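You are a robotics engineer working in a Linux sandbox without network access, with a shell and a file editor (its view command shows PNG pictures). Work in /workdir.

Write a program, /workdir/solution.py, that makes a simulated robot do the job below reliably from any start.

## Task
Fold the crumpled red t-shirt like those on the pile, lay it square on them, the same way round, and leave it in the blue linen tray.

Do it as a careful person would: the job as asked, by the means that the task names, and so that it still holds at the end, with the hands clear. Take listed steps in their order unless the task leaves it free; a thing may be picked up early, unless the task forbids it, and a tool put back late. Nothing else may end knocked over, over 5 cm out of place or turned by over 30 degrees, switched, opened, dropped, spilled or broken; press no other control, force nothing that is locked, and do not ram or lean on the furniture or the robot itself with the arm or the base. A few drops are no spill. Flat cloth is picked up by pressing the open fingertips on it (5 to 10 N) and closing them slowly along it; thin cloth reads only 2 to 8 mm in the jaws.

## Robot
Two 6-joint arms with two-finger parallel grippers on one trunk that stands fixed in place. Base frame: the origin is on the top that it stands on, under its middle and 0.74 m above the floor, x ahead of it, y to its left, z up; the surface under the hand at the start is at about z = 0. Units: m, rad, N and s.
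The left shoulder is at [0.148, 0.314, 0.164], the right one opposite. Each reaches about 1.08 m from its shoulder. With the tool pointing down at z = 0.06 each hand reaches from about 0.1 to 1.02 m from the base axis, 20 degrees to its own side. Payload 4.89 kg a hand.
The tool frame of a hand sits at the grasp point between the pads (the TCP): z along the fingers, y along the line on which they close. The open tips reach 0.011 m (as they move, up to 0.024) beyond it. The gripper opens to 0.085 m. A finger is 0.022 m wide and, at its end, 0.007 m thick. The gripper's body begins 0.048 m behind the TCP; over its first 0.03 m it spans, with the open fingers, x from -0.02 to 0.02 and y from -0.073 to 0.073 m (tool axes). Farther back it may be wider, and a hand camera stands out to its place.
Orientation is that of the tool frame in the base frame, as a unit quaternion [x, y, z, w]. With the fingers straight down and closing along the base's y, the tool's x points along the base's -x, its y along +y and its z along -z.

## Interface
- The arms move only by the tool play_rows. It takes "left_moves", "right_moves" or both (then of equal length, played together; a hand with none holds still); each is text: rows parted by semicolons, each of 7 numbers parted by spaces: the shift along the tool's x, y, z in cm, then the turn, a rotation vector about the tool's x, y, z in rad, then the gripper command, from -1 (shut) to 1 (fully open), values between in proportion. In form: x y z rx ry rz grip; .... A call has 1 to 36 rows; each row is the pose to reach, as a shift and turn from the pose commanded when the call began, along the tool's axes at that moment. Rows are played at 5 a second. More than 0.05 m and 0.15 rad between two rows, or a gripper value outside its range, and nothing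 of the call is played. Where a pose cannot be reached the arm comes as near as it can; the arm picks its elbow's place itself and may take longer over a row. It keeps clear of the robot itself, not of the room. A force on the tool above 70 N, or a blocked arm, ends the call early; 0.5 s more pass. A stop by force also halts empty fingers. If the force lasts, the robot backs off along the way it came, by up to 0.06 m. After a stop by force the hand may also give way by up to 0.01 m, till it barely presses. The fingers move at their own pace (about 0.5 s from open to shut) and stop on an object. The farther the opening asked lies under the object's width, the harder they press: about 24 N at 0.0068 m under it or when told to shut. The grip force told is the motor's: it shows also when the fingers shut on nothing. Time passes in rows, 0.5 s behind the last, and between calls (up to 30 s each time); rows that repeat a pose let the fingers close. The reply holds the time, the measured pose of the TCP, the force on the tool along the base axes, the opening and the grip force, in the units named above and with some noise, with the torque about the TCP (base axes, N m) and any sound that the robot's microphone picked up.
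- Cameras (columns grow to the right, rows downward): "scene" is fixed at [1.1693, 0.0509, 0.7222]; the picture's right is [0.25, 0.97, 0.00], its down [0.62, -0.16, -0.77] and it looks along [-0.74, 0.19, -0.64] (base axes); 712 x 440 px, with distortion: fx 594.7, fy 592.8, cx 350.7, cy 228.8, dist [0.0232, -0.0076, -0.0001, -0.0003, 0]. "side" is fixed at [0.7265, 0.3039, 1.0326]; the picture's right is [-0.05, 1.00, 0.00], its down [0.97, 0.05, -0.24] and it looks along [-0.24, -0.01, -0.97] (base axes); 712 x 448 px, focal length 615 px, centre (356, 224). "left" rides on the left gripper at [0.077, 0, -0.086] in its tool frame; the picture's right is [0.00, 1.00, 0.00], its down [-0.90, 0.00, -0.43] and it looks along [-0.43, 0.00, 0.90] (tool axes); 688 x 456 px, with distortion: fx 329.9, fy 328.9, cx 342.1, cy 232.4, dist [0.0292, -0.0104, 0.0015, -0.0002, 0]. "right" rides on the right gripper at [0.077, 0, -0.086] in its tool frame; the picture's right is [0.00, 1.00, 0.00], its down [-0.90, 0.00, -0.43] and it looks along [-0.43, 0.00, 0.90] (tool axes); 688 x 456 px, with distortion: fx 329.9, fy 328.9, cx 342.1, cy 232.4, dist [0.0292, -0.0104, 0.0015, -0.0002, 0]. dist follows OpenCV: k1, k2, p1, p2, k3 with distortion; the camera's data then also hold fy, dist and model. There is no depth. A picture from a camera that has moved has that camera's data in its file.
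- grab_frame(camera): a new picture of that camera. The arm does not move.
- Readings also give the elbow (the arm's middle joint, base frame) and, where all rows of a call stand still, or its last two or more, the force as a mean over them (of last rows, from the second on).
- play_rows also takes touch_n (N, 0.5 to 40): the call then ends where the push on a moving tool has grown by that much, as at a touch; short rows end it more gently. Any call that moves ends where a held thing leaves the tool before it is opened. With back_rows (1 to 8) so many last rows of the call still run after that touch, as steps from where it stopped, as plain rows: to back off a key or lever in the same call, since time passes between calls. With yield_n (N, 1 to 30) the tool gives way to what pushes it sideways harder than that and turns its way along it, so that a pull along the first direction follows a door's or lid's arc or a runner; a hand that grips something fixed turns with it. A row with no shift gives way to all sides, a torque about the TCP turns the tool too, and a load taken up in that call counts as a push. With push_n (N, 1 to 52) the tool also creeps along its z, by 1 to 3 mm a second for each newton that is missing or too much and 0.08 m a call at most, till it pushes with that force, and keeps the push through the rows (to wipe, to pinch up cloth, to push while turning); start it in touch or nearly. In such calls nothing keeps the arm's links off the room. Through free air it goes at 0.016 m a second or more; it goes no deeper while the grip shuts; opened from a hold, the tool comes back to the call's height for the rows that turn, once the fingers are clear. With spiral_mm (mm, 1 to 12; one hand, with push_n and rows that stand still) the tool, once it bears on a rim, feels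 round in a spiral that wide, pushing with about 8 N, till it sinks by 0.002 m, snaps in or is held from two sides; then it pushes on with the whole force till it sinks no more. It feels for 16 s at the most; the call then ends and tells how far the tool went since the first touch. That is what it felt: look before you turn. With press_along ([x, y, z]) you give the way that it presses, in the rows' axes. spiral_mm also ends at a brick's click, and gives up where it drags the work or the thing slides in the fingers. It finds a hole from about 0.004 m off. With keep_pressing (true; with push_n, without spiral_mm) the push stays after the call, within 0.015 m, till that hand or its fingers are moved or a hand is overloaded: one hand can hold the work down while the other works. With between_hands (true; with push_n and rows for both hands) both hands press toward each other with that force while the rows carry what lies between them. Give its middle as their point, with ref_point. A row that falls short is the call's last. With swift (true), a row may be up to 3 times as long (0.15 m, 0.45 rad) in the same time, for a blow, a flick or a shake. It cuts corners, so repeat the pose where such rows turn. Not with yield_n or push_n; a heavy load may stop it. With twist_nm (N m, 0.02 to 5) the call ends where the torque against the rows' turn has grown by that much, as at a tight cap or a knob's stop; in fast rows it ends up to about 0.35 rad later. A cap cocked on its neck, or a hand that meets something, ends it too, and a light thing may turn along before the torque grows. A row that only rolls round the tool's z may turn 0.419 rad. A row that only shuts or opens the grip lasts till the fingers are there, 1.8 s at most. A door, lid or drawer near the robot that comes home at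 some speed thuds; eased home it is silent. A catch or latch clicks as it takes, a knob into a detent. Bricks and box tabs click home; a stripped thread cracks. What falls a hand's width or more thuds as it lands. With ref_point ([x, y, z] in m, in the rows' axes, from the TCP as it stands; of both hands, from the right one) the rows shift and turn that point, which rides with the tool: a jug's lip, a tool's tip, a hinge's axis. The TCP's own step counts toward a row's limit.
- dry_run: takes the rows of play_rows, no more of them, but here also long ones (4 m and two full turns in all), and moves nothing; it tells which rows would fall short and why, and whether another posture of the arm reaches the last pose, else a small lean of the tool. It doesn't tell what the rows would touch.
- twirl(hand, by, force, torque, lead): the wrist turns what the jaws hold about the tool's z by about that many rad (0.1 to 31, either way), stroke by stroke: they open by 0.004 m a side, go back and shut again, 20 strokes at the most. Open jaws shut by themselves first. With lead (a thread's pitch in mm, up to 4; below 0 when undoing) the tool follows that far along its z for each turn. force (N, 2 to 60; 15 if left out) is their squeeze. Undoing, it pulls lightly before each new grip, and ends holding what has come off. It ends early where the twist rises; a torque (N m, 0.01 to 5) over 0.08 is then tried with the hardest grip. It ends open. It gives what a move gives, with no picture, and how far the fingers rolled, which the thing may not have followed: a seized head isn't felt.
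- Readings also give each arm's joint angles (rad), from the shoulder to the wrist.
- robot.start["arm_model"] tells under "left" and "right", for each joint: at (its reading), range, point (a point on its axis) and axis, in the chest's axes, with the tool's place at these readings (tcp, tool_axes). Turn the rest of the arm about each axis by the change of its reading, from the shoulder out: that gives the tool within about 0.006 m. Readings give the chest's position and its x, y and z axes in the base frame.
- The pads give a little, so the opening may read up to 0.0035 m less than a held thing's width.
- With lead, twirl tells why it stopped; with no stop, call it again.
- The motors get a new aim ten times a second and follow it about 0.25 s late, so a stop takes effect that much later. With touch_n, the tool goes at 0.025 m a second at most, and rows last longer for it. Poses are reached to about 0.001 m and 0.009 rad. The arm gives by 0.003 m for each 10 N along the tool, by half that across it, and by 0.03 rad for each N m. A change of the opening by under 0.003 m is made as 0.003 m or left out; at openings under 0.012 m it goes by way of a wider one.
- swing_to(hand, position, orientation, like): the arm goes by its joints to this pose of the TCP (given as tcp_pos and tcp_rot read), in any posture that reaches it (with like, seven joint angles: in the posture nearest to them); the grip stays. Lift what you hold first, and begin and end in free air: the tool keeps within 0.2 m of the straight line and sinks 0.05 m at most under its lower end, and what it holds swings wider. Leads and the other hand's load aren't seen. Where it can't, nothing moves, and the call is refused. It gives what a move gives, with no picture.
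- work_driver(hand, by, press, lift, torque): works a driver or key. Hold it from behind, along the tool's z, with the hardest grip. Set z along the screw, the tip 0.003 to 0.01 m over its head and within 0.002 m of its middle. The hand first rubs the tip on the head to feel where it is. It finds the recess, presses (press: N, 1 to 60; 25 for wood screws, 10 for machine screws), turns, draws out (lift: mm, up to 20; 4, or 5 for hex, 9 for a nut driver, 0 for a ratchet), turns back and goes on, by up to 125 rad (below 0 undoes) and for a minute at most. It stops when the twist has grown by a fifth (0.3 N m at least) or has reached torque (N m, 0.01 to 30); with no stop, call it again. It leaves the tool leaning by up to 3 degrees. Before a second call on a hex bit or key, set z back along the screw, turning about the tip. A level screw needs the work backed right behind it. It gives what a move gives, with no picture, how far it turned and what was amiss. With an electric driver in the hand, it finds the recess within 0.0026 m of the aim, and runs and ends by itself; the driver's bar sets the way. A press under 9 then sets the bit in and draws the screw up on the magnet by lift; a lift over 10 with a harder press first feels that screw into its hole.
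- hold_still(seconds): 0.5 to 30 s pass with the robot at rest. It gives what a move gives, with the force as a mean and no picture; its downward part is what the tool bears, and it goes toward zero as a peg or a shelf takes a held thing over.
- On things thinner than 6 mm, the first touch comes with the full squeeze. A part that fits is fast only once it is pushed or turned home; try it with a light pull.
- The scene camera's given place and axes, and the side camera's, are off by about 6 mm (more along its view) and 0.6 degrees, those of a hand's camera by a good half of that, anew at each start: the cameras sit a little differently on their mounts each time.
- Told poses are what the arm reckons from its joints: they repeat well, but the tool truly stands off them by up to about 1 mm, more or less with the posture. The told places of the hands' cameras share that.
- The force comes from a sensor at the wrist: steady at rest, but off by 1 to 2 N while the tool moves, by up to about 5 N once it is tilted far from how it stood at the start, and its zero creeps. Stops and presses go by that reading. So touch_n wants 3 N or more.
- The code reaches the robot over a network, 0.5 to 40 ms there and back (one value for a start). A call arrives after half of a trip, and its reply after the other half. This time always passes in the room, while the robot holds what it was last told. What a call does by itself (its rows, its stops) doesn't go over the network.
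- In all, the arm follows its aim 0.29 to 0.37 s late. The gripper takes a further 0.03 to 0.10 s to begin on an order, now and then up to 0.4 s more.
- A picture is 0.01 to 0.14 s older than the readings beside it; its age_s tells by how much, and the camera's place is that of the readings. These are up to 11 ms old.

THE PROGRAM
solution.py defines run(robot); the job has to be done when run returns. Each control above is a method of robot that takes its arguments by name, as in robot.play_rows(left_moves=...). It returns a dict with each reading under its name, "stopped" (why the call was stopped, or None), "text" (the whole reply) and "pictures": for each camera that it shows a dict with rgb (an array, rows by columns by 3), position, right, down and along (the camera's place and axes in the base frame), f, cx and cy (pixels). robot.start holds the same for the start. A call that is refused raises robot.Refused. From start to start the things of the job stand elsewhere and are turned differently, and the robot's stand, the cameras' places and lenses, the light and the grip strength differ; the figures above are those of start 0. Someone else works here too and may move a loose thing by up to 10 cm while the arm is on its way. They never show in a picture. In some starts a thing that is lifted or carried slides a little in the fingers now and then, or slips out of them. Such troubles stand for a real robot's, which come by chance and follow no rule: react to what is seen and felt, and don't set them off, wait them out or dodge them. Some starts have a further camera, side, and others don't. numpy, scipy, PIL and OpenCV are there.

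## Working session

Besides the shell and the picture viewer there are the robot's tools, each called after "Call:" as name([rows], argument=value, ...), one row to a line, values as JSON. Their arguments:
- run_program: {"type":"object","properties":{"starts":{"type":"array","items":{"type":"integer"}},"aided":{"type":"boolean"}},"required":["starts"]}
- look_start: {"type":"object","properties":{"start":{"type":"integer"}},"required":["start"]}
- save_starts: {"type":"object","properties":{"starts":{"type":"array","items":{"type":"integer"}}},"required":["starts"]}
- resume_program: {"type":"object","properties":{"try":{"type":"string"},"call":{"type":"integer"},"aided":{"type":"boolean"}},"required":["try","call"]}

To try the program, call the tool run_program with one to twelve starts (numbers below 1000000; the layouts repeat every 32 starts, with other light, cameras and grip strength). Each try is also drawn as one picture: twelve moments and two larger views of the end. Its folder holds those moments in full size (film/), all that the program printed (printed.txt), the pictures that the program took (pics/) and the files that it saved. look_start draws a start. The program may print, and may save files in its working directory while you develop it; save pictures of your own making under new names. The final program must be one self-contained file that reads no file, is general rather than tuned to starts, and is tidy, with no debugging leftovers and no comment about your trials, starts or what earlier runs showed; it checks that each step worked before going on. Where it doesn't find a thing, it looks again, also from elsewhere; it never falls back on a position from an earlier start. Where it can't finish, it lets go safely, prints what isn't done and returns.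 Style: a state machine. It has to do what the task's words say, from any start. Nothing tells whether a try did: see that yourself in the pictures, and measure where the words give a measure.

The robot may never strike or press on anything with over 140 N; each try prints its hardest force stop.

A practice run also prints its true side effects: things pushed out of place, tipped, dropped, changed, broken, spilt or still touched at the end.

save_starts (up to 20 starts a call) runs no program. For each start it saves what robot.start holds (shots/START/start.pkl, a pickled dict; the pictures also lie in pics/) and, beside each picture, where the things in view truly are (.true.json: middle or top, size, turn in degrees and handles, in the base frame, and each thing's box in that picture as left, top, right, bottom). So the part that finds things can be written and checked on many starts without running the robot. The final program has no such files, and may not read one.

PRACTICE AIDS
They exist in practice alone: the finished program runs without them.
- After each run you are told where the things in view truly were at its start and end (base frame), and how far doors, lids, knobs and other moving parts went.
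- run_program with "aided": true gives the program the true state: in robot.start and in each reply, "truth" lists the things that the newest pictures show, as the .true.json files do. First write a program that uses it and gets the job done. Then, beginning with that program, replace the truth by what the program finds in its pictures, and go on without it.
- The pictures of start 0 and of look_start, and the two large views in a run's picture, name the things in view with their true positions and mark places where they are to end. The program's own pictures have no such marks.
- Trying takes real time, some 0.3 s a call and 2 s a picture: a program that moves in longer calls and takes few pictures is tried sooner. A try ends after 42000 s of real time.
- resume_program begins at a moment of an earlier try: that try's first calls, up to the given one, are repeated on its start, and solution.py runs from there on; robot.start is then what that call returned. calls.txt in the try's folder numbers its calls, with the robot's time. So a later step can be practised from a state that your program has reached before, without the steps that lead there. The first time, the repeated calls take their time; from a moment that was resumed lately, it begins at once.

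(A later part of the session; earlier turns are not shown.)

```bash
cd /workdir; sed -n 1,450p src/c_job.py
```

```text
# ---------------------------------------------------------------- where and how to lay the shirt

DIAGONAL = 0.7
# The pairs of corners from which the shirt hangs open, with the cost of the creases that each leaves.
HOLD_COSTS = {("hem", "hem"): 0, ("hem", "shoulder"): 0, ("hem", "sleeve"): 10}
PACKET = 0.368
WAIST = SHIRT_LENGTH - PACKET
GATHER = 0.022
HOVER = 0.1
# The robot's seconds after which no new round is begun, and after which the job is given up; troubles put up with.
LAST_ROUND, TIME_LIMIT, PATIENCE = 750, 1100, 20
FAST, CARRY, SLOW = 0.55, 0.33, 0.15
HANG_PLACE = np.array([0.48, 0.0])
CAMERA = np.array([0.077, 0, -0.086 - FINGERTIP])
PLACES = Frame(*(lambda x, y, angle: (np.c_[x.ravel(), y.ravel()], angle.ravel()))(
    *np.meshgrid(np.arange(0.1, 0.85, 0.02), np.arange(-0.45, 0.55, 0.02), np.arange(-24, 24) * PI / 24)))

# The hands' zigzag over the pile: speed, distance back from the last place, height.
ZIGZAG = [(CARRY, 0.055, 0.51), (0.2, 0.313, 0.298), (0.2, 0.15, 0.18), (0.2, 0.033, 0.067), (0.1, 0, 0.018)]
# How far inside the pile's edge the hands end: the one at the shoulder, and the one at the waist.
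LAST_INSETS = (0.006, 0.02)
# A hand scoops up all layers of a crease: how far in it grips, how much it is tilted, and how far it sweeps.
BITE, TILT, SWEEP = 0.033, 0.45, 0.027

# How a held shirt comes to lie: the hands' speed and places at each stage, the way that they draw it,
# and the points that it then covers.
Layout = namedtuple("Layout", "stages way cover")
# A layout put somewhere, a name for the hold, and the places where the hands pinch.
Option = namedtuple("Option", "cost layout frame hold points", defaults=[None, None])


def ramp(value, easy, limit):
    """A cost that begins at an easy value, grows steeply near a limit and has no bound a little beyond it."""
    square = np.maximum((value - easy) / (limit - easy), 0) ** 2
    return np.where(square > 1.5, np.inf, square + 2 * square * square * square)


def reach_effort(hand, point, height=0.0):
    """A rough cost of having a hand at a place."""
    own, other = (length(point - BASES[h][:2]) for h in (hand, OTHER[hand]))
    return (ramp(np.hypot(own, max(height - 0.16, 0)), 0.85, 1.04) + ramp(own, 0.34, 0.24)
            + ramp(other, 0.33, 0.2) + ramp(length(point), 0.3, 0.14) + 5 * ramp(point[..., 0], 0.2, -0.15))


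def effort(left, right, heights=(0.0, 0.0)):
    """A rough cost of having both hands at places."""
    crossed = np.abs(wrap(bearing(left - right) - bearing((left + right) / 2 + [0.3, 0]) - PI / 2))
    return sum(map(reach_effort, HANDS, (left, right), heights)) + ramp(crossed, 0.7, 2.2)


def either_way(*pairs):
    """The cost of taking both hands through pairs of places, whichever hand takes which."""
    return np.minimum(sum(effort(a, b) for a, b in pairs), sum(effort(b, a) for a, b in pairs))


def drawn_flat(ends, way, depth, cover):
    """The layout of a shirt that hangs by two points and is drawn over the table until they are at their ends."""
    path = [(CARRY, depth + 0.05, depth + 0.04), (CARRY, 0.86 * depth, 0.8 * depth), (0.38, 0.42 * depth, 0.35 * depth),
            (0.3, 0.06, 0.035), (SLOW, 0, 0.012)]
    return Layout([(speed, lifted({hand: end - back * unit(way) for hand, end in ends.items()}, height))
                   for speed, back, height in path], way, cover)


def turned_over(starts, ends, rise, height):
    """The stages that take two held points over to their ends in low arcs."""
    return [(SLOW if angle > 3 else 0.28,
             {hand: np.array([*(start + (ends[hand] - start) * (1 - math.cos(angle)) / 2),
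                              height + rise * length(ends[hand] - start) * math.sin(angle)])
              for hand, start in starts.items()}) for angle in np.linspace(0, PI, 7)[1:]]


def rough_layouts(span):
    """The layouts of a shirt that is held by any two points."""
    depth = np.interp(span, [0.5, 0.72], [0.62, 0.47])
    cover = cover_points(np.array([[0, span / 2], [0, -span / 2], [-depth, -0.17], [-depth, 0.17]]))
    return [drawn_flat({"left": np.array([0, y]), "right": np.array([0, -y])}, 0.0, depth, cover)
            for y in (span / 2, -span / 2)]


def hold_of(corners):
    """The kinds of two corners, if the shirt hangs open from them."""
    kinds, sides = zip(*sorted(corners))
    return kinds if kinds in HOLD_COSTS and (sides[0] == sides[1]) == (kinds[0] != kinds[1]) else None


def flat_layout(corners):
    """The layout of a shirt that is held by its hem or by one side."""
    ends = dict(zip(HANDS, map(grasp_place, corners)))
    way = bearing(ends["left"] - ends["right"]) + PI / 2
    way += PI * ((COVER.mean(0) - ends["left"]) @ unit(way) > 0)
    cover = COVER[(COVER - ends["left"]) @ unit(way) < 0.04]
    return drawn_flat(ends, way, ((ends["left"] - OUTLINE) @ unit(way)).max() - 0.015, cover)


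def spanned(layout, span):
    """The layout with the hands a given distance apart."""
    stages = [(speed, spaced((ends["left"] + ends["right"])[:2] / 2, bearing(ends["left"] - ends["right"]), span,
                             ends["left"][2])) for speed, ends in layout.stages]
    return layout._replace(stages=stages)


def folded_places(places, side):
    """Where places on one side go when it is folded in."""
    return places * [1, -1] + [0, side * (2 * SIDE_FOLD + GATHER)]


def hem_places(side):
    """Where the hem is pinched once one side is folded in."""
    return np.array([[INSET, side * (SIDE_FOLD - INSET)], [INSET, -side * 0.2]])


def raised_places(places, side):
    """Where places on the hem go when it is brought up over the waist."""
    return places * [-1, 1] + [2 * WAIST - GATHER, 0] - [[0, side * 0.014], [0, 0]]


def crease_places(side):
    """Where the half folded shirt is held on its folded side: at the shoulder and at the waist."""
    return np.array([[0.55, side * (SIDE_FOLD - BITE)], [WAIST + 0.035, side * (SIDE_FOLD - BITE)]])


def pile_layout(hands, side, places=None, middle=WAIST + PACKET / 2):
    """The layout, in the pile's frame, of the half folded shirt that is held at two places on its crease."""
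    places = crease_places(side) if places is None else places
    along = middle - places[:, 0] + [-0.005, 0.005]
    stages = [(speed, {hand: np.array([x, side * (SIDE_FOLD - inset - back), PILE_TOP + height])
                       for hand, x, inset in zip(hands, along, LAST_INSETS)}) for speed, back, height in ZIGZAG]
    return Layout(stages, side * PI / 2, PILE_OUTLINE)


def stage_effort(points, frames):
    return effort(*(frames.world(points[hand]) for hand in HANDS), [points[hand][2] for hand in HANDS])


def placements(layout, room, goal):
    """Options of frames in which the shirt could be laid out, the best first."""
    def kept(frames, cost):
        return Frame(frames.origin[cost < np.inf], frames.angle[cost < np.inf]), cost[cost < np.inf]

    way, across = unit(layout.way), unit(layout.way + PI / 2)
    farthest, *_, last = sorted((points for _, points in layout.stages), key=lambda points: points["left"][:2] @ way)
    frames = PLACES.moved(-layout.cover.mean(0))
    frames, cost = kept(frames, stage_effort(last, frames))
    for end in last.values():
        cost += ramp(room.free(frames.world(end)), 0.06, 0.02)
        cost += ramp(room.off_tray(frames.world(end[:2] - 0.1 * way)), 0.06, 0.02)
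    frames, cost = kept(frames, cost + stage_effort(farthest, frames))
    spread = (layout.cover - farthest["left"][:2]) @ across
    curtain = frames.world(farthest["left"][:2] + np.linspace(spread.min(), spread.max(), 9)[:, None, None] * across)
    cost += 3 * ramp(off_robot(curtain).min(0), 0.16, 0.06) + ramp(room.off_counter(curtain).min(0), 0.15, 0.05)
    frames, cost = kept(frames, cost)
    points = frames.world(layout.cover[:, None])
    off = (room.on_table(points) < 0).mean(0)
    cost += 3 * ramp(off, 0, 0.3) + 25 * off
    cost += 3 * ramp(room.off_tray(points).min(0), 0.04, -0.03) + 3 * ramp(off_robot(points).min(0), 0.05, 0)
    frames, cost = kept(frames, cost)
    cost += goal(frames)
    return [Option(cost[k], layout, Frame(frames.origin[k], frames.angle[k]))
            for k in np.argsort(cost)[:36:3] if cost[k] < np.inf]


def trail_lines(hand, room):
    """Frames along whose x a hand could trail the shirt, whose far end comes to lie a little past their origin."""
    start, end = PLACES.world([-0.08, 0]), PLACES.world([0.7, 0])
    cost = reach_effort(hand, start, 0.82) + 2 * ramp(room.on_table(start), 0.12, -0.03) + ramp(-end[:, 0], -0.35, -0.15)
    cost += 3 * ramp(room.on_table(end), 0.06, -0.12) + 4 * ramp(room.off_tray(PLACES.world([0.47, 0])), 0.2, 0.04)
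    for x in (0.02, 0.3):
        cost += effort(**{hand: end, OTHER[hand]: PLACES.world([x, 0])}) / 2
    for x in (-0.02, 0.14, 0.3):
        cost += 2 * ramp(room.free(PLACES.world([x, 0])), 0.15, 0.04)
    for x in (0.4, 0.55, 0.7):
        cost += ramp(off_robot(PLACES.world([x, 0])), 0.22, 0.1)
    return [Frame(PLACES.origin[k], PLACES.angle[k]) for k in np.argsort(cost)[:30:2] if cost[k] < np.inf]


def pair_step(speed, left, right, grip=SHUT, tilt=None, rests=False, pause=0.0):
    """A step of both hands, which head along the line between them; a tilt points their fingers off it that way."""
    yaw = wrap(bearing(np.subtract(left, right)), PI / 2)
    leans = ANY_LEAN if tilt is None else BOTH_TIPS_DOWN + [0, np.dot(tilt, unit(yaw + PI / 2))]
    return Step(speed, {hand: Aim(point, yaw, grip, leans, rests) for hand, point in zip(HANDS, (left, right))}, pause)


def lifted(points, height):
    return {hand: np.array([*point[:2], height]) for hand, point in points.items()}


def shifted(points, across, rise=0.0):
    return {hand: point + [*across, rise] for hand, point in points.items()}


def descent(points, grip=AJAR, tilt=(0, 0)):
    """Steps that bring the open fingers of both hands down on two places."""
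    return [pair_step(speed, **shifted(points, (0, 0), rise), grip=grip, tilt=tilt, rests=True)
            for speed, rise in [(FAST, HOVER), (0.25, 0.025), (0.08, 0)]]


def spaced(middle, angle, span, height):
    return lifted({"left": middle + unit(angle) * span / 2, "right": middle - unit(angle) * span / 2}, height)


def carry_steps(points, middle, target, clearance):
    """Steps that lift two held points above the middle of the cloth and swing them round to above a target."""
    (start, line), (end, final) = (((p["left"] + p["right"])[:2] / 2, (p["left"] - p["right"])[:2])
                                   for p in (points, target))
    first, last = wrap(bearing(line), PI / 2), wrap(bearing(final), PI / 2)
    route = [(start + 0.4 * (middle - start), first, 0.3)]
    route += [(middle + share * (end - middle), first + share * (last - first), 1) for share in np.linspace(0, 1, 4)]
    steps = []
    for centre, angle, rise in route:
        ends = spaced(centre, angle, length(line) + rise * (length(final) - length(line)), 0)
        for hand in HANDS:
            ends[hand][2] = (1 - rise) * points[hand][2] + rise * (target[hand][2] + clearance)
        steps.append(pair_step(CARRY, **ends))
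    return steps


def placed_stages(layout, frame):
    return [(speed, {hand: np.array([*frame.world(p), p[2]]) for hand, p in ends.items()}) for speed, ends in layout.stages]


def lay_legs(option):
    """Legs that let the held shirt down and let go of it."""
    stages = placed_stages(option.layout, option.frame)
    return [[pair_step(speed, **ends) for speed, ends in stages],
            [pair_step(speed, **shifted(stages[-1][1], (0, 0), rise), grip=AJAR, pause=pause)
             for speed, rise, pause in [(SLOW, 0, 0.35), (CARRY, 0.11, 0)]]]


def hanging_legs(points, middle, option, slack=0.0):
    """Legs that hang the shirt from two held points above where it is to be let down, do so, and let go of it.

    The hands get no farther apart on the way there than they are at first.
    """
    ends = placed_stages(option.layout, option.frame)[0][1]
    line = ends["left"] - ends["right"]
    span = min(length(line) - slack, length(points["left"] - points["right"]) + 0.01)
    target = spaced((ends["left"] + ends["right"])[:2] / 2, bearing(line), span, ends["left"][2])
    carry = carry_steps(points, middle, target, 0.03) + [pair_step(0.07, **target)] * (not slack)
    return [carry, *lay_legs(option)]


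def drape_legs(points, inward, layout, pile, last_tilt):
    """Legs that scoop up a crease at two points, peel it off the table, carry it to the pile, drape it and let go."""
    stages = placed_stages(layout, pile)
    back, peeled = -unit(pile.angle + layout.way), shifted(points, 0.1 * inward, 0.17)
    peel = [pair_step(SLOW, **shifted(points, 0.005 * inward, 0.04), tilt=TILT * inward),
            pair_step(0.25, **peeled, tilt=TILT * inward)]
    carry = carry_steps(peeled, (peeled["left"] + peeled["right"])[:2] / 2 + 0.1 * inward, stages[0][1], 0.04)
    down = [pair_step(speed, **ends, tilt=last_tilt * back if k > 2 else None) for k, (speed, ends) in enumerate(stages)]
    let_go = [pair_step(speed, **shifted(stages[-1][1], -away * back, rise), grip=NARROW, tilt=tilt, pause=pause)
              for speed, away, rise, tilt, pause in [(SLOW, 0, 0.004, last_tilt * back, 0.4),
                                                     (0.08, 0.03, 0.025, last_tilt * back, 0), (CARRY, 0.02, 0.11, None, 0)]]
    return [descent(shifted(points, -SWEEP * inward, -0.001), WIDE, TILT * inward), peel,
            carry + [down[0]._replace(speed=0.12, pause=0.6)], down[1:], let_go]


def push_ways(tray, axis, distance, gap):
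    """Ways to set the open fingertips beside the tray and push it along one of its axes.

    On its left the hand leans over the tray, as the counter overhangs there.
    """
    way = np.eye(2)[axis] * np.sign(distance)
    lean, slant, aside = (0.42, 0.24, 0.02) if way[1] < 0 else (-0.12, -0.1, 0)
    side = Frame(tray.world([aside, 0] - way * (TRAY_HALF[axis] + 0.0115)), tray.angle + bearing(way))

    def at(speed, ahead, height, turn):
        aim = Aim([*side.world([ahead + slant * height, 0]), height], side.angle + turn, WIDE,
                  np.array([[-lean * math.cos(turn), 0]]), True)
        return Step(speed, {"left": aim})

    end = abs(distance)
    return [([at(FAST, -0.008, 0.19, turn), at(0.25, -gap, 0.05, turn)], [at(0.1, -gap, 0.002, turn)],
             [at(0.1, end, 0.002, turn), at(0.1, end - 0.02, 0.006, turn), at(0.3, end - 0.03, 0.19, turn)])
            for turn in (0, PI)]


def camera_aim(place, target, yaw):
    """The aim that puts a hand's camera at a place, with a target in the part of its picture that is clear."""
    offset = Frame(place[:2], yaw).local(target)
    lean = math.atan2(length(offset), place[2]) * unit(bearing(offset)) + [-0.22, 0]
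    point = place - attitude(np.array([[0, 0, 0, yaw, *lean]])).apply(CAMERA)[0]
    return Aim(point, yaw, OPEN, lean[None])


def reach_steps(hand, place, yaw, height):
    """Steps that bring one hand's open fingers down on a place, while the other hand goes to rest."""
    steps = [Step(speed, {hand: Aim([*place, height + rise], yaw, AJAR, BOTH_TIPS_DOWN, True)})
             for speed, rise in [(FAST, 0.15), (0.25, 0.027), (0.08, 0)]]
    steps[0].aims[OTHER[hand]] = rest_aim(OTHER[hand])
    return steps


def swing_steps(hand, points, yaw, pause=0.0):
    """Steps that take one holding hand through points, while the other hand goes to rest."""
    steps = [Step(CARRY, {hand: Aim(point, yaw, SHUT)}) for point in points]
    return [Step(CARRY, {**steps[0].aims, OTHER[hand]: rest_aim(OTHER[hand])}, pause), *steps[1:]]


def rest_aim(hand):
    return Aim(BASES[hand] + [0.34, 0, 0.26], 0.0, OPEN)


# ---------------------------------------------------------------- the job

class Job:
    """The state machine: each state does one step and returns the next state."""

    def __init__(self, robot):
        self.robot = robot
        fixed = [p["position"] for name, p in robot.start["pictures"].items() if name not in HANDS]
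        self.room = Room(fixed)
        self.arms = Arms(robot, self.room)
        self.home = self.pile = None
        self.cloth = self.shirt = self.laid = self.side = self.grasps = self.middle = self.carriers = None
        self.holder = self.line = self.span = self.option = self.finals = None
        self.expected = HANG_PLACE
        self.corners, self.holds, self.tried = {}, [], []
        self.trailings = self.scoops = self.drapes = self.misses = 0
        self.restart = self.survey
        self.undone = {"folded": "the shirt is not folded on the pile"}

    def late(self, seconds):
        return self.arms.reply["clock"] - self.robot.start["clock"] > seconds

    # ------------------------------------------------------------ looking

    def look(self, targets, height, keep=(), aside=(0, 0)):
        """Views from above some targets, one for each hand named; the other hand rests or keeps still."""
        for pull, drop, turn in itertools.product((0, 0.08, 0.16, 0.26), (0, 0.07), (PI / 2, 2.3, 0.5)):
            aims = {hand: rest_aim(hand) for hand in HANDS if hand not in keep}
            for hand, target in targets.items():
                outward = target - BASES[hand][:2]
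                place = target + aside - unit(bearing(outward)) * pull * np.sign(length(outward) - 0.4)
                aims[hand] = camera_aim(np.array([*place, height - drop]), target, turn * np.sign(BASES[hand][1]))
            try:
                self.arms.go(Step(FAST, aims), period=2 * PI)
            except NoWay:
                continue
            return [View(self.robot.grab_frame(camera=hand)["pictures"][hand], hand, self.arms) for hand in targets]
        raise NoWay("there is no place to look from")

    def look_around(self, centre, height=0.68, spread=0.17):
        centre = np.clip(centre, [0.3, -0.25], [0.7, 0.3])
        return self.look({"left": centre + [0, spread], "right": centre - [0, spread]}, height)

    def see_cloth(self, height=0.68, spread=0.17):
        """Looks where the shirt is expected, and again from above what shows of it if that is not all."""
        views = self.look_around(self.expected, height, spread)
        if tray_strays(views, self.room):
            self.follow_tray()
        for centre in ([0.35, 0.2], [0.6, -0.15], None):
            try:
                self.cloth = Cloth(views, self.room)
                if self.cloth.hidden < 0.0005 or centre is None:
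                    break
                centre = (self.cloth.centre + centre) / 2
            except Unseen:
                if centre is None:
                    raise
            views += self.look_around(centre)
        self.expected = self.cloth.centre
        return self.cloth

    def see_tray(self):
        """Finds the tray from above its right side, where the pile does not hide its rim."""
        for height in (0.62, 0.7, 0.55):
            views = self.look({"left": self.room.tray.origin}, height, aside=(0, -0.09))
            tray, seen = find_tray(views, self.room.tray)
            self.room.tray = Frame(tray.origin, wrap(2 * tray.angle, 2 * self.room.tray.angle) / 2)
            if seen > 0.95:
                break
        return views

    def follow_tray(self):
        """Finds the tray again; if someone else has moved it, it belongs where they put it."""
        before = self.room.tray
        views = self.see_tray()
        tray = self.room.tray
        if length(tray.origin - before.origin) > 0.025:
            self.home, self.pile = (Frame(tray.world(before.local(frame.origin)), frame.angle + tray.angle - before.angle)
                                    for frame in (self.home, self.pile))
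        return views

    # ------------------------------------------------------------ handling

    def first(self, choices, legs, **settings):
        """The first of some choices whose legs the arms can serve, with these planned."""
        for choice in choices:
            try:
                return choice, self.arms.plan(*legs(choice), **settings)[1]
            except NoWay:
                continue
        raise NoWay("the arms cannot make the move")

    def choose(self, options, legs, **settings):
        """The cheapest option whose legs the arms can serve, with these planned."""
        return self.first(sorted(options, key=lambda option: option.cost)[:16], legs, **settings)

    def easiest(self, ways, **settings):
        """The one of some ways to make a move, each given as legs of steps, that strains the arms least, planned."""
        def cost(legs):
            try:
                return self.arms.plan(*legs, **settings)[0]
            except NoWay:
                return np.inf

        return self.arms.plan(*min(ways, key=cost), **settings)[1]

    def stretch(self, limit):
        """Moves the hands apart until the cloth between them is taut; returns their distance."""
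        left, right = map(self.arms.point, HANDS)
        angle = bearing(left - right)

        def legs(aside):
            return [[pair_step(0.05, **spaced((left + right)[:2] / 2 + aside * unit(angle), angle, limit, left[2]))]]

        self.arms.follow(self.first((0, 0.025, -0.025, 0.05, -0.05), legs)[1][0], touch_n=4)
        return length(self.arms.point("left") - self.arms.point("right"))

    def lay(self, option, legs):
        """Follows legs that end with letting go of the shirt, and notes how it should lie."""
        arms = self.arms
        for leg in legs[:-1]:
            arms.follow(leg)
        self.shirt, self.expected = option.frame, option.frame.world(option.layout.cover.mean(0))
        self.laid = np.array([arms.point(hand)[:2] for hand in HANDS])
        self.holds.append(option.hold)
        arms.holding.clear()
        arms.follow(legs[-1])

    def turn_over(self, options):
        """Pinches two places of the lying shirt and turns them over by the cheapest option, which it returns."""
        option, legs = self.choose(options, lambda option: [descent(option.points), *lay_legs(option)],
                                   twists=(0, -0.6, 0.6, PI / 2))
        self.arms.follow(legs[0])
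        self.arms.pinch(HANDS)
        self.lay(option, legs[1:])
        return option

    def fold_options(self, shirt, places, targets, arc, cover, hold, cost=0.0):
        """Options for turning two places of the lying shirt over to their targets, with either hand at each."""
        options = []
        for hands in (HANDS, HANDS[::-1]):
            starts, ends = dict(zip(hands, places)), dict(zip(hands, targets))
            total = cost + sum(effort(**{hand: shirt.world(p[hand]) for hand in HANDS}) for p in (starts, ends))
            points = lifted({hand: shirt.world(place) for hand, place in starts.items()}, 0.003)
            if min(self.room.free(shirt.world(places))) > 0.003:
                options.append(Option(total, Layout(turned_over(starts, ends, *arc), 0, cover), shirt, hold, points))
```

```bash
cd /workdir; sed -n 451,900p src/c_job.py
```

```text
        return options

    def move_tray(self, target):
        """Pushes the tray with the left hand's fingertips until its middle is at a place."""
        gaps = itertools.cycle((0.01, 0.017, 0.005))
        gap = next(gaps)
        for _ in range(6):
            views = self.see_tray()
            tray = self.room.tray
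            error = tray.local(target)
            if np.abs(error).max() < 0.022:
                return views
            axis = int(np.abs(error).argmax())
            approach, sink, push = self.easiest(push_ways(tray, axis, error[axis], gap), period=2 * PI,
                                                room=self.room.for_pushing())
            self.arms.follow(approach)
            if self.arms.follow(sink, touch_n=6) and self.arms.lowest("left") > 0.006:
                gap = next(gaps)
                self.arms.go(Step(SLOW, {"left": self.arms.here("left", self.arms.backward("left", 0.12))}),
                             room=self.room.for_pushing())
                continue
            self.arms.follow(push)
            self.room.tray = tray.moved(np.eye(2)[axis] * error[axis])
        raise Trouble("the tray does not go where it is pushed")

    # ------------------------------------------------------------ what makes a place good for the next step

    def diagonal_goal(self, frames):
        """A doubled shirt should have each end of its fold, and the corner opposite, where the hands can take them."""
        sides = [(frames.world([0, y * self.span / 2]), frames.world([-0.42, y * 0.12])) for y in (-1, 1)]
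        return sum(np.minimum(3 * ramp(self.room.free(far), 0.05, -0.05) + 2 * either_way((end, far)), 8)
                   for end, far in sides)

    def open_goal(self, frames, face_up):
        """A shirt that is only spread should lie where the hands can take it again and lay it on its face."""
        cost = np.full(len(frames.angle), 25.0)
        for corners, options in self.finals.items():
            if options:
                places = [frames.world(grasp_place((kind, -side if face_up else side))) for kind, side in corners]
                grasp = 2 * effort(*places) + sum(ramp(self.room.free(place), 0.05, 0.015) for place in places)
                cost = np.minimum(cost, grasp + options[0].cost + HOLD_COSTS[hold_of(corners)])
        return cost + 8

    def flat_goal(self, frames, corners):
        """A shirt on its face should lie where a side can be folded in; a held shoulder lets its sleeve fall over."""
        costs = []
        for side in [side for side in (1, -1) if ("shoulder", side) not in corners]:
            places = np.array([grasp_place((kind, side)) for kind in ("hem", "sleeve")])
            starts, ends = (frames.world(p[:, None]) for p in (places, folded_places(places, side)))
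            cost = either_way(starts, ends) + 2 * ramp(self.room.free(starts), 0.06, 0.012).sum(0)
            open_to = cost < np.inf
            cost[open_to] += self.fold_goal(Frame(frames.origin[open_to], frames.angle[open_to]), side)
            costs.append(cost)
        again = sum((length(frames.world(PRINT) - old.world(PRINT)) < 0.1) & (np.abs(wrap(frames.angle - old.angle)) < 0.3)
                    for old in self.tried)
        return np.min(costs, 0) + 0.7 * again ** 2

    def fold_goal(self, frames, side):
        """A shirt with one side folded in should lie where its hem can be brought up and its crease be taken."""
        hem = hem_places(side)
        hem, raised = (frames.world(places[:, None]) for places in (hem, raised_places(hem, side)))
        top = frames.world(np.array([[SHIRT_LENGTH, 0.07], [SHIRT_LENGTH, -0.07], [SHOULDER, side * SIDE_FOLD],
                                     [SHOULDER, -side * SIDE_FOLD]])[:, None])
        cost = either_way(hem, raised) + 2 * ramp(self.room.free(hem), 0.08, 0.015).sum(0)
        return cost + 2 * ramp(self.room.free(top), 0.06, 0.0).sum(0) + self.docks(frames, side)[1].min(0)

    def docks(self, shirts, side):
        """Places for the tray, with the hands that take half folded shirts there, and the cost of each for each shirt."""
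        rim = shirts.world(rim_points(folded_outline(side, WAIST), 0.12)[:, None])
        grasps, wrists = (shirts.world(crease_places(side)[:, None] + [0, side * out]) for out in (0.03, 0.1))
        ways, costs = [], []
        for hands, shift in itertools.product((HANDS, HANDS[::-1]), np.arange(0, 0.4, 0.03)):
            dock = self.home.moved([0, -shift])
            cost = sum(8 * reach_effort(hand, dock.world(points[hand]), points[hand][2])
                       for _, points in pile_layout(hands, side).stages for hand in HANDS) + 2 * shift + 0.5 * (shift > 0)
            if cost < np.inf or not ways:
                ways.append((dock, hands))
                costs.append(cost + effort(**dict(zip(hands, grasps)))
                             + 3 * ramp(outside_box(dock.local(rim), TRAY_HALF).min(0), 0.07, 0.01)
                             + 3 * ramp(outside_box(dock.local(wrists), TRAY_HALF).min(0), 0.06, 0.01))
        return ways, np.array(costs)

    def plan_drape(self, hands, pile, room):
        points = lifted(dict(zip(hands, self.shirt.world(self.grasps))), 0.0)
        legs = partial(drape_legs, points, -self.side * self.shirt.y, pile_layout(hands, self.side, self.grasps, self.middle), pile)
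        return self.first((0.45, 0.2, 0), legs, twists=(0, -0.25, 0.25, -0.45, 0.45), room=room)[1]

    def tray_away(self):
        return length(self.room.tray.origin - self.home.origin) > 0.032

    # ------------------------------------------------------------ states

    def survey(self):
        """Finds the table, the tray and the pile."""
        views = self.look_around(np.array([0.45, 0.05]), 0.72, 0.24)
        try:
            self.room.tray = find_tray(views)[0]
        except Unseen:
            views += self.look_around(np.array([0.3, 0.3])) + self.look_around(np.array([0.6, -0.2]))
            self.room.tray = find_tray(views)[0]
        above = self.see_tray()
        self.pile = find_pile(above, self.room.tray)
        self.room.tray = self.home = Frame(self.room.tray.origin, wrap(2 * self.room.tray.angle, 2 * self.pile.angle) / 2)
        self.room.table, self.room.table_half = find_table(views + above, self.home)
        self.restart = self.assess
        try:
            self.cloth = Cloth(views + above, self.room)
        except Unseen:
            return self.assess
        self.expected = self.cloth.centre
        return self.pull_out if self.cloth.area < 0.12 else self.assess

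    def assess(self):
        """Looks how the shirt lies and chooses what to do with it."""
        try:
            cloth = self.see_cloth()
        except Unseen:
            return self.take_back
        laid, self.laid, self.trailings = self.laid, None, 0
        drawn = laid is not None and self.holds[-1] in HOLD_COSTS
        angles = [self.shirt.angle] if drawn else np.arange(12) * PI / 6
        self.shirt, likeness = cloth.match([OUTLINE] + [fallen(OUTLINE, side) for side in (1, -1) if drawn], angles) if cloth.area > 0.2 else (None, 0)
        if likeness > (0.7 if drawn else 0.8):
            self.shirt, misfit = cloth.align(self.shirt, BODY_RIM)
            self.corners = {name: cloth.grasp_near(self.shirt.world(place), self.shirt.angle + way, 0.12)
                            for name, (place, way) in CORNERS.items()}
            if not cloth.face_up and not np.any(misfit > np.where(BODY_RIM[:, 0] > 0.5, 0.025, 0.085)):
                return self.fold_side
        else:
            self.corners = cloth.as_laid(laid) if laid is not None else {}
        return self.spread if len(self.corners) > 1 else self.pull_out

    def pull_out(self):
        """Pinches a tip of the heap and lifts it."""
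        if self.cloth.area < 0.12:
            self.see_cloth(0.5, 0.13)
        tips = [(self.cloth.grasp_near(tip, way, 0.01), way) for tip, way in self.cloth.tips()]
        tips = [(place, way) for place, way in tips if self.room.free(place) > 0.01]

        def legs(choice):
            (place, way), hand = choice
            return reach_steps(hand, place, way, 0.003), swing_steps(hand, [[*(place + self.cloth.centre) / 2, 0.3]], way)

        (_, self.holder), (approach, rise) = self.first(itertools.product(tips[self.misses % 3:] + tips, HANDS), legs,
                                                        twists=(0, -0.5, 0.5, -1, 1))
        self.arms.follow(approach)
        self.arms.pinch([self.holder])
        self.arms.follow(rise)
        return self.put_down if self.tray_away() else self.trail

    def trail(self):
        """Hangs the shirt from one hand and trails it on the table, so that its lowest corner ends farthest off."""
        hand = self.holder

        def legs(line):
            points = [[*line.world([x, 0]), z] for x, z in [(-0.08, 0.82), (0.3, 0.52), (0.6, 0.3), (0.7, 0.27)]]
            return [swing_steps(hand, points, bearing(line.world([0.3, 0]) - BASES[hand][:2]), 0.6)]

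        self.line, (leg,) = self.first(trail_lines(hand, self.room), legs, twists=(0, -0.8, 0.8, PI / 2), loose=[hand])
        self.arms.follow(leg)
        self.trailings += 1
        return self.take_far_end

    def take_far_end(self):
        """Takes the trailing end with the free hand and stretches the shirt between the hands."""
        arms, line, hand = self.arms, self.line, OTHER[self.holder]
        cloth = Cloth(self.look({hand: line.world([0.16, 0])}, 0.6, keep=[self.holder]), self.room)
        tip = cloth.rim[(cloth.rim @ line.x).argmin()]
        if sample(cloth.clear, tip - 0.02 * line.x) < 0.5:
            raise Trouble("the shirt's far end is not in sight")
        held = {self.holder: arms.point(self.holder), **lifted({hand: cloth.grasp_near(tip, line.angle + PI, 0.01)}, 0.003)}
        span = min(length(held["left"] - held["right"]) + 0.05, 0.74)
        hopeful = span > 0.6 or self.trailings > 2
        down = [Step(step.speed, {hand: step.aims[hand]}) for step in descent(held)]
        hang = carry_steps(held, HANG_PLACE, spaced(HANG_PLACE, PI / 2, span if hopeful else 0.3, 0.62), 0)
        approach, hang = arms.plan(down, hang, twists=(0, -0.8, 0.8, PI / 2), loose=[self.holder])[1]
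        arms.follow(approach)
        arms.pinch([hand])
        arms.follow(hang)
        if hopeful:
            self.span = self.stretch(0.82) - 0.025
            if self.span > DIAGONAL or self.trailings > 2:
                return self.lay_open
        return self.let_hang(hand)

    def let_hang(self, hand):
        """Leaves the shirt that both hands hold to one of them."""
        arms = self.arms
        line = arms.point("left") - arms.point("right")
        if length(line) > 0.33:
            arms.go(pair_step(CARRY, **spaced(HANG_PLACE, bearing(line), 0.3, 0.7)))
        arms.release([OTHER[hand]], rise=0)
        self.holder = hand
        return self.trail

    def lay_open(self):
        """Lays the shirt down from the two corners by which it is stretched."""
        options = [option._replace(hold="diagonal") for layout in rough_layouts(self.span)
                   for option in placements(layout, self.room, self.diagonal_goal)]
        points = {hand: self.arms.point(hand) for hand in HANDS}
        self.lay(*self.choose(options, partial(hanging_legs, points, HANG_PLACE)))
        return self.assess

    def spread(self):
        """Hangs the shirt from two corners, if it can so that it comes to lie on its face."""
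        places = {name: p for name, p in self.corners.items() if p is not None and self.room.free(p) > 0.008}
        self.finals = {corners: placements(flat_layout(corners), self.room, partial(self.flat_goal, corners=corners))
                       for corners in itertools.permutations(CORNERS, 2) if hold_of(corners)}
        options = []
        for names, mirror in itertools.product(itertools.permutations(places, 2), (1, -1)):
            hold = hold_of(names)
            cost = effort(*(places[name] for name in names)) + HOLD_COSTS.get(hold, np.inf) + 2 * max(self.holds[-3:].count(hold) - 1, 0)
            if cost < np.inf:
                corners = tuple((kind, side * mirror) for kind, side in names)
                face_up = self.cloth.face_up == (mirror > 0)
                found = not face_up and self.finals.get(corners)
                found = found or placements(flat_layout(corners), self.room, partial(self.open_goal, face_up=face_up))
                points = lifted(dict(zip(HANDS, (places[name] for name in names))), 0.003)
                options += [option._replace(cost=cost + option.cost + 0.3 * rank, hold=hold, points=points)
                            for rank, option in enumerate(found)]
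        middle = np.clip(self.cloth.centre, HANG_PLACE - [0.06, 0.2], HANG_PLACE + 0.1)
        try:
            self.option, legs = self.choose(
                options, lambda option: [descent(option.points), *hanging_legs(option.points, middle, option, 0.04)],
                twists=(0, -0.7, 0.7, PI / 2))
        except NoWay:
            return self.pull_out
        self.arms.follow(legs[0])
        self.arms.pinch(HANDS)
        self.arms.follow(legs[1])
        return self.draw_flat

    def draw_flat(self):
        """Stretches the hanging shirt and draws it over the table until it lies flat."""
        ends = self.option.layout.stages[0][1]
        span = length(ends["left"] - ends["right"])
        taut = min(self.stretch(span + 0.04) - 0.015, span + 0.01)
        if taut < span - 0.11:
            return self.let_hang("left")
        options = [self.option._replace(layout=spanned(self.option.layout, width)) for width in (taut, taut - 0.025)]
        self.lay(*self.first(options, lay_legs))
        self.tried.append(self.shirt)
        return self.assess

    def fold_side(self):
        """Folds one side in over the back, by its hem corner and its sleeve."""
        options = []
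        for side in (1, -1):
            places = [self.corners[kind, side] for kind in ("hem", "sleeve")]
            if all(place is not None for place in places) and side * self.shirt.local(places[1])[1] > 0.29:
                shirt = self.cloth.straightened(self.shirt, side)
                places = shirt.local(places)
                cost = min(self.fold_goal(Frame([shirt.origin], np.array([shirt.angle])), side)[0], 99)
                options += self.fold_options(shirt, places, folded_places(places, side), (0.27, 0.012),
                                             folded_outline(side, 0), side, cost)
        try:
            self.side = self.turn_over(options).hold
        except NoWay:
            return self.spread
        return self.fold_hem

    def fold_hem(self):
        """Checks the folded side, and brings the hem up to the shoulders."""
        cloth, side = self.see_cloth(), self.side
        outline = folded_outline(side, 0)
        shirt, likeness = cloth.match([outline, fallen(outline, -side)], [self.shirt.angle])
        self.shirt = shirt = cloth.squared(shirt, side, (0.06, 0.18, 0.3, 0.42, 0.54))
        self.corners = {name: cloth.grasp_near(shirt.world(place), shirt.angle + way, 0.12)
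                        for name, (place, way) in CORNERS.items() if name[1] != side}
        if likeness < 0.85 or cloth.face_up or cloth.lettered:
            return self.spread
        places = hem_places(side)
        places[1, 1] = -side * min(cloth.edge(shirt, (0.07, 0), (0, -side)) - 0.025, 0.2)
        places[:, 0] = [0.12 - cloth.edge(shirt, (0.12, y), (-1, 0)) + INSET for y in places[:, 1]]
        try:
            self.turn_over(self.fold_options(shirt, places, raised_places(places, side), (0.3, 0.018),
                                             folded_outline(side, WAIST), "waist"))
        except NoWay:
            return self.spread
        self.scoops = 0
        return self.measure

    def measure(self):
        """Checks the half folded shirt and finds the places to take it by."""
        cloth, side = self.see_cloth(0.55, 0.13), self.side
        outline = folded_outline(side, WAIST)
        shirt, likeness = cloth.match([outline, fallen(outline, -side)], [self.shirt.angle])
        if likeness < 0.8:
            raise Trouble("the hem is not folded up neatly")
        self.shirt = shirt = cloth.squared(shirt, side, (0.36, 0.42, 0.48, 0.54))
        waists = [0.45 - cloth.edge(shirt, (0.45, side * y), (-1, 0)) for y in (0.1, -0.1)]
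        self.grasps = crease_places(side)
        self.grasps[:, 0] = max(shirt.local(self.laid), key=lambda p: side * p[1])[0] + 0.008, waists[0] + 0.035
        self.grasps[:, 1] += [side * (cloth.edge(shirt, (x, 0), (0, side)) - SIDE_FOLD) for x in self.grasps[:, 0]]
        self.middle = (SHIRT_LENGTH + np.mean(waists)) / 2
        return self.fetch_tray

    def fetch_tray(self):
        """Brings the tray to a place where both hands can drape the shirt on its pile."""
        self.follow_tray()
        ways, costs = self.docks(self.shirt, self.side)
        room = copy.copy(self.room)
        for k in np.argsort(costs[:, 0])[:min(np.isfinite(costs).sum(), 10)]:
            room.tray, self.carriers = ways[k]
            try:
                self.plan_drape(self.carriers, room.tray, room)
            except NoWay:
                continue
            self.pile = find_pile(self.move_tray(room.tray.origin), self.room.tray)
            return self.drape
        self.tried += [self.shirt] * 2
        raise NoWay("the arms cannot take the shirt to the pile")

    def drape(self):
        """Lifts the shirt by its folded side and lets it down on the pile in a zigzag that tucks the other side under."""
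        arms = self.arms
        approach, peel, *legs = self.plan_drape(self.carriers, self.pile, self.room)
        arms.follow(approach)
        arms.pinch(HANDS, 4)
        arms.follow(peel)
        if self.left_behind() and self.scoops < 3:
            self.scoops += 1
            arms.follow(Leg(peel.poses[::-1] + 0.006 * np.eye(7)[2], peel.seconds[-1] - peel.seconds[::-1]))
            arms.release()
            return self.measure
        self.lay(Option(0, Layout([], 0, PILE_OUTLINE), self.pile, "crease"), legs)
        self.drapes += 1
        self.restart = self.check
        return self.check

    def left_behind(self):
        """Whether cloth still lies where the shoulder was before the folded side was peeled off the table."""
        hand = self.carriers[0]
        plan = Plan([View(self.robot.grab_frame(camera=hand)["pictures"][hand], hand, self.arms)], 0.006)
        spot = self.shirt.world(inner_points(box([0.04, 0.02]), 0.005) + [0.56, self.side * 0.11])
        return sample(plan.red, spot).mean() > 0.5 * sample(plan.seen, spot).mean()

    def check(self):
        """Looks whether the shirt lies square on the pile; if not, and while there is time, it is folded anew."""
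        flaws = packet_flaws(self.follow_tray(), self.pile)
        worst = max(flaws, key=flaws.get)
        if flaws[worst] < 0.9 + 0.1 * self.drapes:
            del self.undone["folded"]
        elif self.late(LAST_ROUND):
            self.undone["folded"] = f"the shirt lies on the pile, but {worst}"
        else:
            print(f"check: {worst}")
            self.restart = self.assess
            return self.take_back
        return self.finish

    def take_back(self):
        """Feels for the shirt on the pile, pinches it and lifts it off."""
        arms = self.arms
        spots = np.roll([(-0.1, -0.08), (0.0, 0.0), (0.1, 0.08), (0.1, -0.08), (-0.1, 0.08)], -self.misses, 0)

        def legs(choice):
            place, hand = choice
            down = reach_steps(hand, place, self.pile.angle, PILE_TOP + 0.05)
            sink = Step(0.1, {hand: down[-1].aims[hand]._replace(point=[*place, PILE_TOP + 0.003])})
            return down, [sink], swing_steps(hand, [[*place, 0.3]], self.pile.angle)

        (_, hand), (approach, sink, rise) = self.first(itertools.product(self.pile.world(spots), HANDS), legs,
                                                       room=self.room.for_pushing())
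        arms.follow(approach)
        arms.follow(sink, touch_n=4)
        arms.pinch([hand])
        arms.follow(rise)
        return self.put_down

    def put_down(self):
        """Lets the shirt down in a heap where the table has the most room."""
        arms = self.arms
        hand = max(arms.holding, key=lambda holder: arms.point(holder)[2])
        if len(arms.holding) > 1:
            arms.release([OTHER[hand]], rise=0)
        places = np.unique(PLACES.origin, axis=0)
        cost = reach_effort(hand, places, 0.6) + length(places - HANG_PLACE) - 20 * np.minimum(self.room.free(places), 0.25)

        def legs(choice):
            place, height = choice
            above = arms.point(hand)[:2] + 0.2 * (place - arms.point(hand)[:2])
            return [swing_steps(hand, [[*above, height], [*place, height], [*place, 0.14]], arms.pose[hand][YAW])]

        (self.expected, _), (leg,) = self.first(itertools.product(places[np.argsort(cost)[:40:8]], (0.72, 0.55, 0.4)), legs,
                                                twists=(0, -0.8, 0.8, PI / 2), loose=[hand])
        arms.follow(leg)
        arms.release([hand])
        return self.make_room if self.restart == self.assess else self.restart

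    def make_room(self):
        """Pushes the tray out of the way of the spreading."""
        if self.tray_away():
            self.follow_tray()
            self.move_tray(self.home.origin)
        return self.assess

    def finish(self):
        """Puts the tray back and takes the hands away."""
        self.restart = self.finish
        if self.home is not None and length(self.room.tray.origin - self.home.origin) > 0.022:
            self.undone["tray"] = "the tray is not back in its place"
            self.move_tray(self.home.origin)
        self.undone.pop("tray", None)
        self.arms.go(Step(FAST, {hand: rest_aim(hand) for hand in HANDS}), period=2 * PI)

    def recover(self):
        """Puts down what the hands still hold and begins again with a look."""
        arms = self.arms
        self.laid = None
        if self.misses <= PATIENCE and any(arms.point(hand)[2] > 0.15 for hand in arms.holding):
            return self.put_down
        arms.release()
        return self.restart

    def step(self, state):
        """Runs a state and returns the next one, or nothing once the job has ended."""
        if state in (self.survey, self.assess, self.check) and (self.late(TIME_LIMIT) or self.misses >= PATIENCE):
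            return self.finish
        try:
            return state()
        except Exception as trouble:
            print(f"{state.__name__}: {trouble}")
            self.misses += 1
            return self.recover if self.misses < PATIENCE + 5 else None


def run(robot):
    job = Job(robot)
    state = job.survey
    while state:
        state = job.step(state)
    print("not done: " + "; ".join(job.undone.values()) if job.undone else "the shirt lies folded on the pile")
```

```bash
cd /workdir; cat src/dev.py; cat build.sh real.sh; cat /tmp/ed.py
```

```text
# ================================================================ development wrapper
import time as _time, pickle as _pickle, os as _os, traceback as _tb
DEV = dict(stop=None, resume=None, max_miss=1, states=30)
class _Log:
    f=None; n=0; t0=_time.time(); dir='.'; robot=None; calls=0; clock=0
def _say(*a):
    m=' '.join(str(x) for x in a)
    if _Log.f is None: _Log.f=open(_Log.dir+'/log.txt','a')
    _Log.f.write(f'{_time.time()-_Log.t0:5.0f}s t={_Log.clock:5.1f} #{_Log.calls} {m}\n'); _Log.f.flush()
def _r(v,n=3): return np.round(np.asarray(v,float),n).tolist()
def _fr(f): return f'({f.origin[0]:.3f},{f.origin[1]:.3f},{math.degrees(f.angle):.1f})'
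class _Spy:
    def __init__(s,r): s.r=r; s.start=r.start; s.Refused=r.Refused
    def __getattr__(s,name):
        def call(**k):
            o=getattr(s.r,name)(**k); _Log.calls+=1; _Log.clock=o.get('clock',_Log.clock)
            if name!='grab_frame':
                m=name[:4]+' '+','.join(a for a in k if 'moves' not in a and a!='swift')
                for h in HANDS: m+=f" | {_r(o[h+'_tcp_pos'])} F{_r(o[h+'_force'],1)} g{o[h+'_finger_gap']}"
                if o['stopped']: m+=' STOP '+o['stopped'][:80]
                for l in o['text'].split('\n'):
                    if 'reach' in l or 'sound' in l or 'heard' in l: m+='\n      ! '+l[:220]
                _say(' ',m)
                if DEV.get('film') and name=='play_rows' and min(o['left_finger_gap'],o['right_finger_gap'])<0.02 and 'push_n' not in k:
                    f=s.r.grab_frame(camera='scene'); _Log.calls+=1; cv2.imwrite(f"{_Log.dir}/c{_Log.calls:03d}_{_last.get('state','')}.jpg",(255*(f['pictures']['scene']['rgb'][:,:,::-1]/255.)**0.7).astype(np.uint8),[1,85])
            for t in o.get('truth',None) or []:
                if name=='grab_frame' and t['name']=='red staff t-shirt': _last['truth']=t
                if name=='grab_frame' and t['name']=='red staff t-shirt' and 'neck' in t and t['neck']!=getattr(s,'neck',0): s.neck=t['neck']; _say('    truth open',t['lies_open'],'neck',t['neck'],'own',t['own_corners'],'top',t['top_z']); _last.get('state')=='check' and _say('    TRUTH',[x for x in o['truth'] if 'shirt' in x['name']])
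            return o
        return call
def _px(p): return ((np.asarray(p)[...,:2]-CORNER)/CELL)[...,::-1].round().astype(np.int32)
_last={}
def _show(tag,views=None,z=0.006,lines=(),dots=(),mask=None):
    views=views or _last['views']; im=np.zeros((*GRID.shape[:2],3),np.float32); n=np.zeros(GRID.shape[:2],np.float32)
    for v in views: c,k=v.from_above(z); im+=c*k[...,None]; n+=k
    im=(np.clip(im/np.maximum(n,1)[...,None]*0.9,0,1)**0.75*255).astype(np.uint8)
    if mask is not None: cv2.drawContours(im,cv2.findContours(mask.astype(np.uint8),0,1)[0],-1,(255,255,0),1)
    for l in lines: cv2.polylines(im,[_px(l)],True,(0,255,255),1)
    for d in dots:
        if d is not None: cv2.circle(im,tuple(map(int,_px(d))),3,(0,255,0),-1)
    im=np.ascontiguousarray(im[::-1,::-1][70:520,100:660]); cv2.putText(im,tag,(4,16),0,0.55,(255,128,0),2); _Log.n+=1
    cv2.imwrite(f'{_Log.dir}/d{_Log.n:02d}_{tag.split()[0]}.jpg',im[:,:,::-1],[1,88])
def _wrap(owner,name,after):
    f=getattr(owner,name) if not isinstance(owner,dict) else owner[name]
    def g(*a,**k):
        o=f(*a,**k); after(o,*a,**k); return o
    g.__name__=name
    if isinstance(owner,dict): owner[name]=g
    else: setattr(owner,name,g)
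def _cloth(o,s,views,room): _last.update(views=list(views),cloth=s,room=room,lines=[],dots=[],tag=''); _say(f'  cloth area {s.area:.3f} hidden {s.hidden:.4f} up {s.face_up} letters {s.lettered} at {_r(s.centre)}')
def _match(o,s,outline,angles): _last['lines'].append(o[0].world(outline[0])); _last['tag']+=f' {o[1]:.2f}'; _say(f'  match {_fr(o[0])} iou {o[1]:.3f}')
def _laid(o,s,ends): _last['dots']+=list(o.values()); _say('  as_laid',{k:v is not None and _r(v) for k,v in o.items()})
def _flush(tag):
    if _last.get('cloth') is not None and _last.get('tag') is not None:
        r=_last['room']; _show(tag+_last['tag'],lines=_last['lines']+[r.table.world(box(r.table_half)),r.tray.world(box(TRAY_HALF))],dots=_last['dots'],mask=_last['cloth'].mask); _last['tag']=None
def _pinch(s,hands,*a,**k):
    if _last.get('dots') is not None: _last['dots']+=[s.point(h) for h in hands]
    _flush(_last.get('state','')); return _pinch0(s,hands,*a,**k)
_pinch0=Arms.pinch; Arms.pinch=_pinch
_c0=Cloth.__init__
def _c1(s,*a): _flush(_last.get('state','')) if _last.get('lines') else None; _c0(s,*a); _cloth(None,s,*a)
Cloth.__init__=_c1
def _tagged(f):
    def g(*a,**k):
        if _last.get('tag') is None: _last['tag']=''
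        return f(*a,**k)
    return g
def _dbl(o,s,ends):
    _say(f'  doubled iou {o[0]:.3f} pleats {o[3]:.3f}')
    if o[1] is not None: _last['tag']+=f' d{o[0]:.2f}'; q=o[1].local(np.vstack([np.linspace(a,b,8) for a,b in zip(OUTLINE,np.roll(OUTLINE,-1,0))])); q[:,1]=np.maximum(abs(q[:,1])-o[3],0); _last['lines']=[o[2].world(q)]
_wrap(Cloth,'doubled',_tagged(_dbl)); _wrap(Cloth,'match',_tagged(_match)); _wrap(Cloth,'as_laid',_laid)
_wrap(Cloth,'align',_tagged(lambda o,s,f,p:(_last['lines'].append(o[0].world(p)),_say(f'  align {_fr(o[0])} mm',np.nan_to_num(o[1]*1000,nan=-1).round().astype(int).tolist())))); _wrap(Cloth,'edge',lambda o,s,f,p,w:_say(f'  edge from {_r(p)} way {w}: {o:.3f}'))
_wrap(Cloth,'squared',_tagged(lambda o,s,f,sd,st:(_last['lines'].append(o.world(folded_outline(sd,0 if st[0]<0.2 else WAIST))),_say(f'  squared {_fr(o)} side {sd}'))))
_wrap(Cloth,'straightened',lambda o,s,f,sd:_say(f'  straight {_fr(o)} side {sd}')); _wrap(globals(),'packet_flaws',lambda o,v,p:_say('  flaws',{k:round(float(x),2) for k,x in o.items()})); _wrap(globals(),'tray_strays',lambda o,v,r:o and _say('  TRAY STRAYS'))
_wrap(globals(),'find_tray',lambda o,v,*a:_say('  tray',_fr(o[0]),f'seen {o[1]:.2f}'))
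_wrap(globals(),'find_pile',lambda o,v,t:(_say('  pile',_fr(o)),_show('pile',v,PILE_TOP,[o.world(PILE_OUTLINE)])))
_wrap(globals(),'find_table',lambda o,v,t:(_say('  table',_fr(o[0]),_r(o[1])),_show('table',v,0,[o[0].world(box(o[1])),t.world(box(TRAY_HALF))])))
def _looked(o,*a,**k):
    _last.update(seen=o)
    if DEV.get('raw') and _last.get('state') in('survey','fold_hem','measure','check','finish','fetch_tray'):
        for i,v in enumerate(o):
            n=f"{_Log.dir}/r{_Log.calls:03d}_{_last['state']}{i}"; cv2.imwrite(n+'.jpg',v.picture['rgb'][:,:,::-1],[1,95]); _pickle.dump(({k:x for k,x in v.picture.items() if k!='rgb'},cv2.imencode('.png',v.layers[...,3].astype(np.uint8))[1]),open(n+'.pkl','wb'))
_wrap(Job,'look',_looked)
_lb0=Job.left_behind
def _lb(s):
    _last['truth']=None; _V=View.__init__; got=[]
    def v(o,*a): _V(o,*a); got.append(o)
    View.__init__=v; r=_lb0(s); View.__init__=_V; spot=s.shirt.world(box([0.04,0.02])+[0.56,s.side*0.11])
    _show('peel',got,0.006,[spot,s.shirt.world(folded_outline(s.side,WAIST))]); n=f"{_Log.dir}/r{_Log.calls:03d}_peel0"; cv2.imwrite(n+'.jpg',got[0].picture['rgb'][:,:,::-1],[1,95])
    _pickle.dump(({k:x for k,x in got[0].picture.items() if k!='rgb'},cv2.imencode('.png',got[0].layers[...,3].astype(np.uint8))[1]),open(n+'.pkl','wb'))
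    t=_last['truth']; _say('  left_behind',r,'scoop',BITE,TILT,SWEEP,'truth',t and t.get('neck'))
    if r and DEV.get('scoops'): globals().update(zip(('BITE','TILT','SWEEP'),DEV['scoops'][s.scoops%len(DEV['scoops'])]))
    return r
Job.left_behind=_lb
def print(*a):
    import sys; e=sys.exc_info()[1]; _say('TROUBLE',*a)
    if e is not None and not isinstance(e,Trouble): _say(_tb.format_exc())
def run(robot):
    robot=_Spy(robot); job=Job(robot); state=job.survey
    if DEV['resume']:
        c=np.array(robot.start['left_tcp_pos']+robot.start['right_tcp_pos']); import glob
        S=[_pickle.load(open(f,'rb')) for p in DEV['resume'] for f in glob.glob(p)]; S=min(S,key=lambda d:np.abs(d['at']-c).max())
        F=lambda v:Frame(*v[1:]) if isinstance(v,tuple) and v[:1]==('F',) else v
        job.__dict__.update({k:F(v) for k,v in S['job'].items()}); job.room.__dict__.update({k:F(v) for k,v in S['room'].items()})
        job.arms.pose=S['pose']; job.arms.holding=S['holding']; job.arms.read(robot.start); job.restart=job.assess; state=getattr(job,S['state']); _Log.calls=S['calls']
        if S['cloth']: job.cloth=Cloth.__new__(Cloth); job.cloth.__dict__.update(S['cloth']); job.cloth.evidence=1.0*job.cloth.mask-job.cloth.clear
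    DEV.get('setup',lambda j:None)(job); seen=set()
    for _ in range(DEV['states']):
        name=state.__name__; _say('STATE',name); _last['state']=name
        P=lambda d:{k:('F',v.origin,v.angle) if isinstance(v,Frame) else v for k,v in d.items() if k not in('robot','room','arms','cloth','finals','option','restart','tried')}
        o=job.arms.reply
        _pickle.dump(dict(at=np.array(list(o['left_tcp_pos'])+list(o['right_tcp_pos'])),job=P(job.__dict__),room=P(job.room.__dict__),pose=job.arms.pose,holding=job.arms.holding,state=name,calls=_Log.calls,
                          cloth=job.cloth and {k:v for k,v in job.cloth.__dict__.items() if k!='evidence'}),open(f'{_Log.dir}/s{_Log.calls:03d}_{name}.pkl','wb'))
        if name==DEV['stop'] or _Log.clock>DEV.get('tmax',1e9) and name in('pull_out','trail','spread','recover'): break
        if name==DEV.get('stop2') and name in seen: break
        seen.add(name); m=job.misses; state=job.step(state)
        if name=='check':
            _show('check',_last['seen'],0.06,[job.pile.world(PILE_OUTLINE)])
            if DEV.get('redo') and state==job.finish and DEV['redo'](job,robot): job.undone['folded']='x'; job.restart=job.assess; state=job.take_back; DEV.update(redo=None,stop='pull_out')
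        if state is None or job.misses>DEV['max_miss']: break
    _flush('end'); _say('END'); _Log.f.close(); _Log.f=None
#!/bin/sh
cd /workdir/src; cat a_arms.py b_eyes.py c_job.py > /workdir/final.py; cat /workdir/final.py dev.py "$@" > /workdir/devsol.py
#!/bin/sh
# real.sh "DEV options" [extra src]
cd /workdir; o=$1; shift; ./build.sh "$@"; cp devsol.py solution.py; echo "DEV.update($o)" >> solution.py
import re
def sub(f,a,b,n=1):
    s=open(f).read(); assert s.count(a)>=1,(f,a); assert n!=1 or s.count(a)==1,(f,a,s.count(a)); open(f,'w').write(s.replace(a,b))
def between(f,a,b,new):
    s=open(f).read(); i=s.index(a); j=s.index(b,i) if b else len(s); open(f,'w').write(s[:i]+new+s[j:])
A,B,C,D=('/workdir/src/'+n for n in('a_arms.py','b_eyes.py','c_job.py','dev.py'))
```

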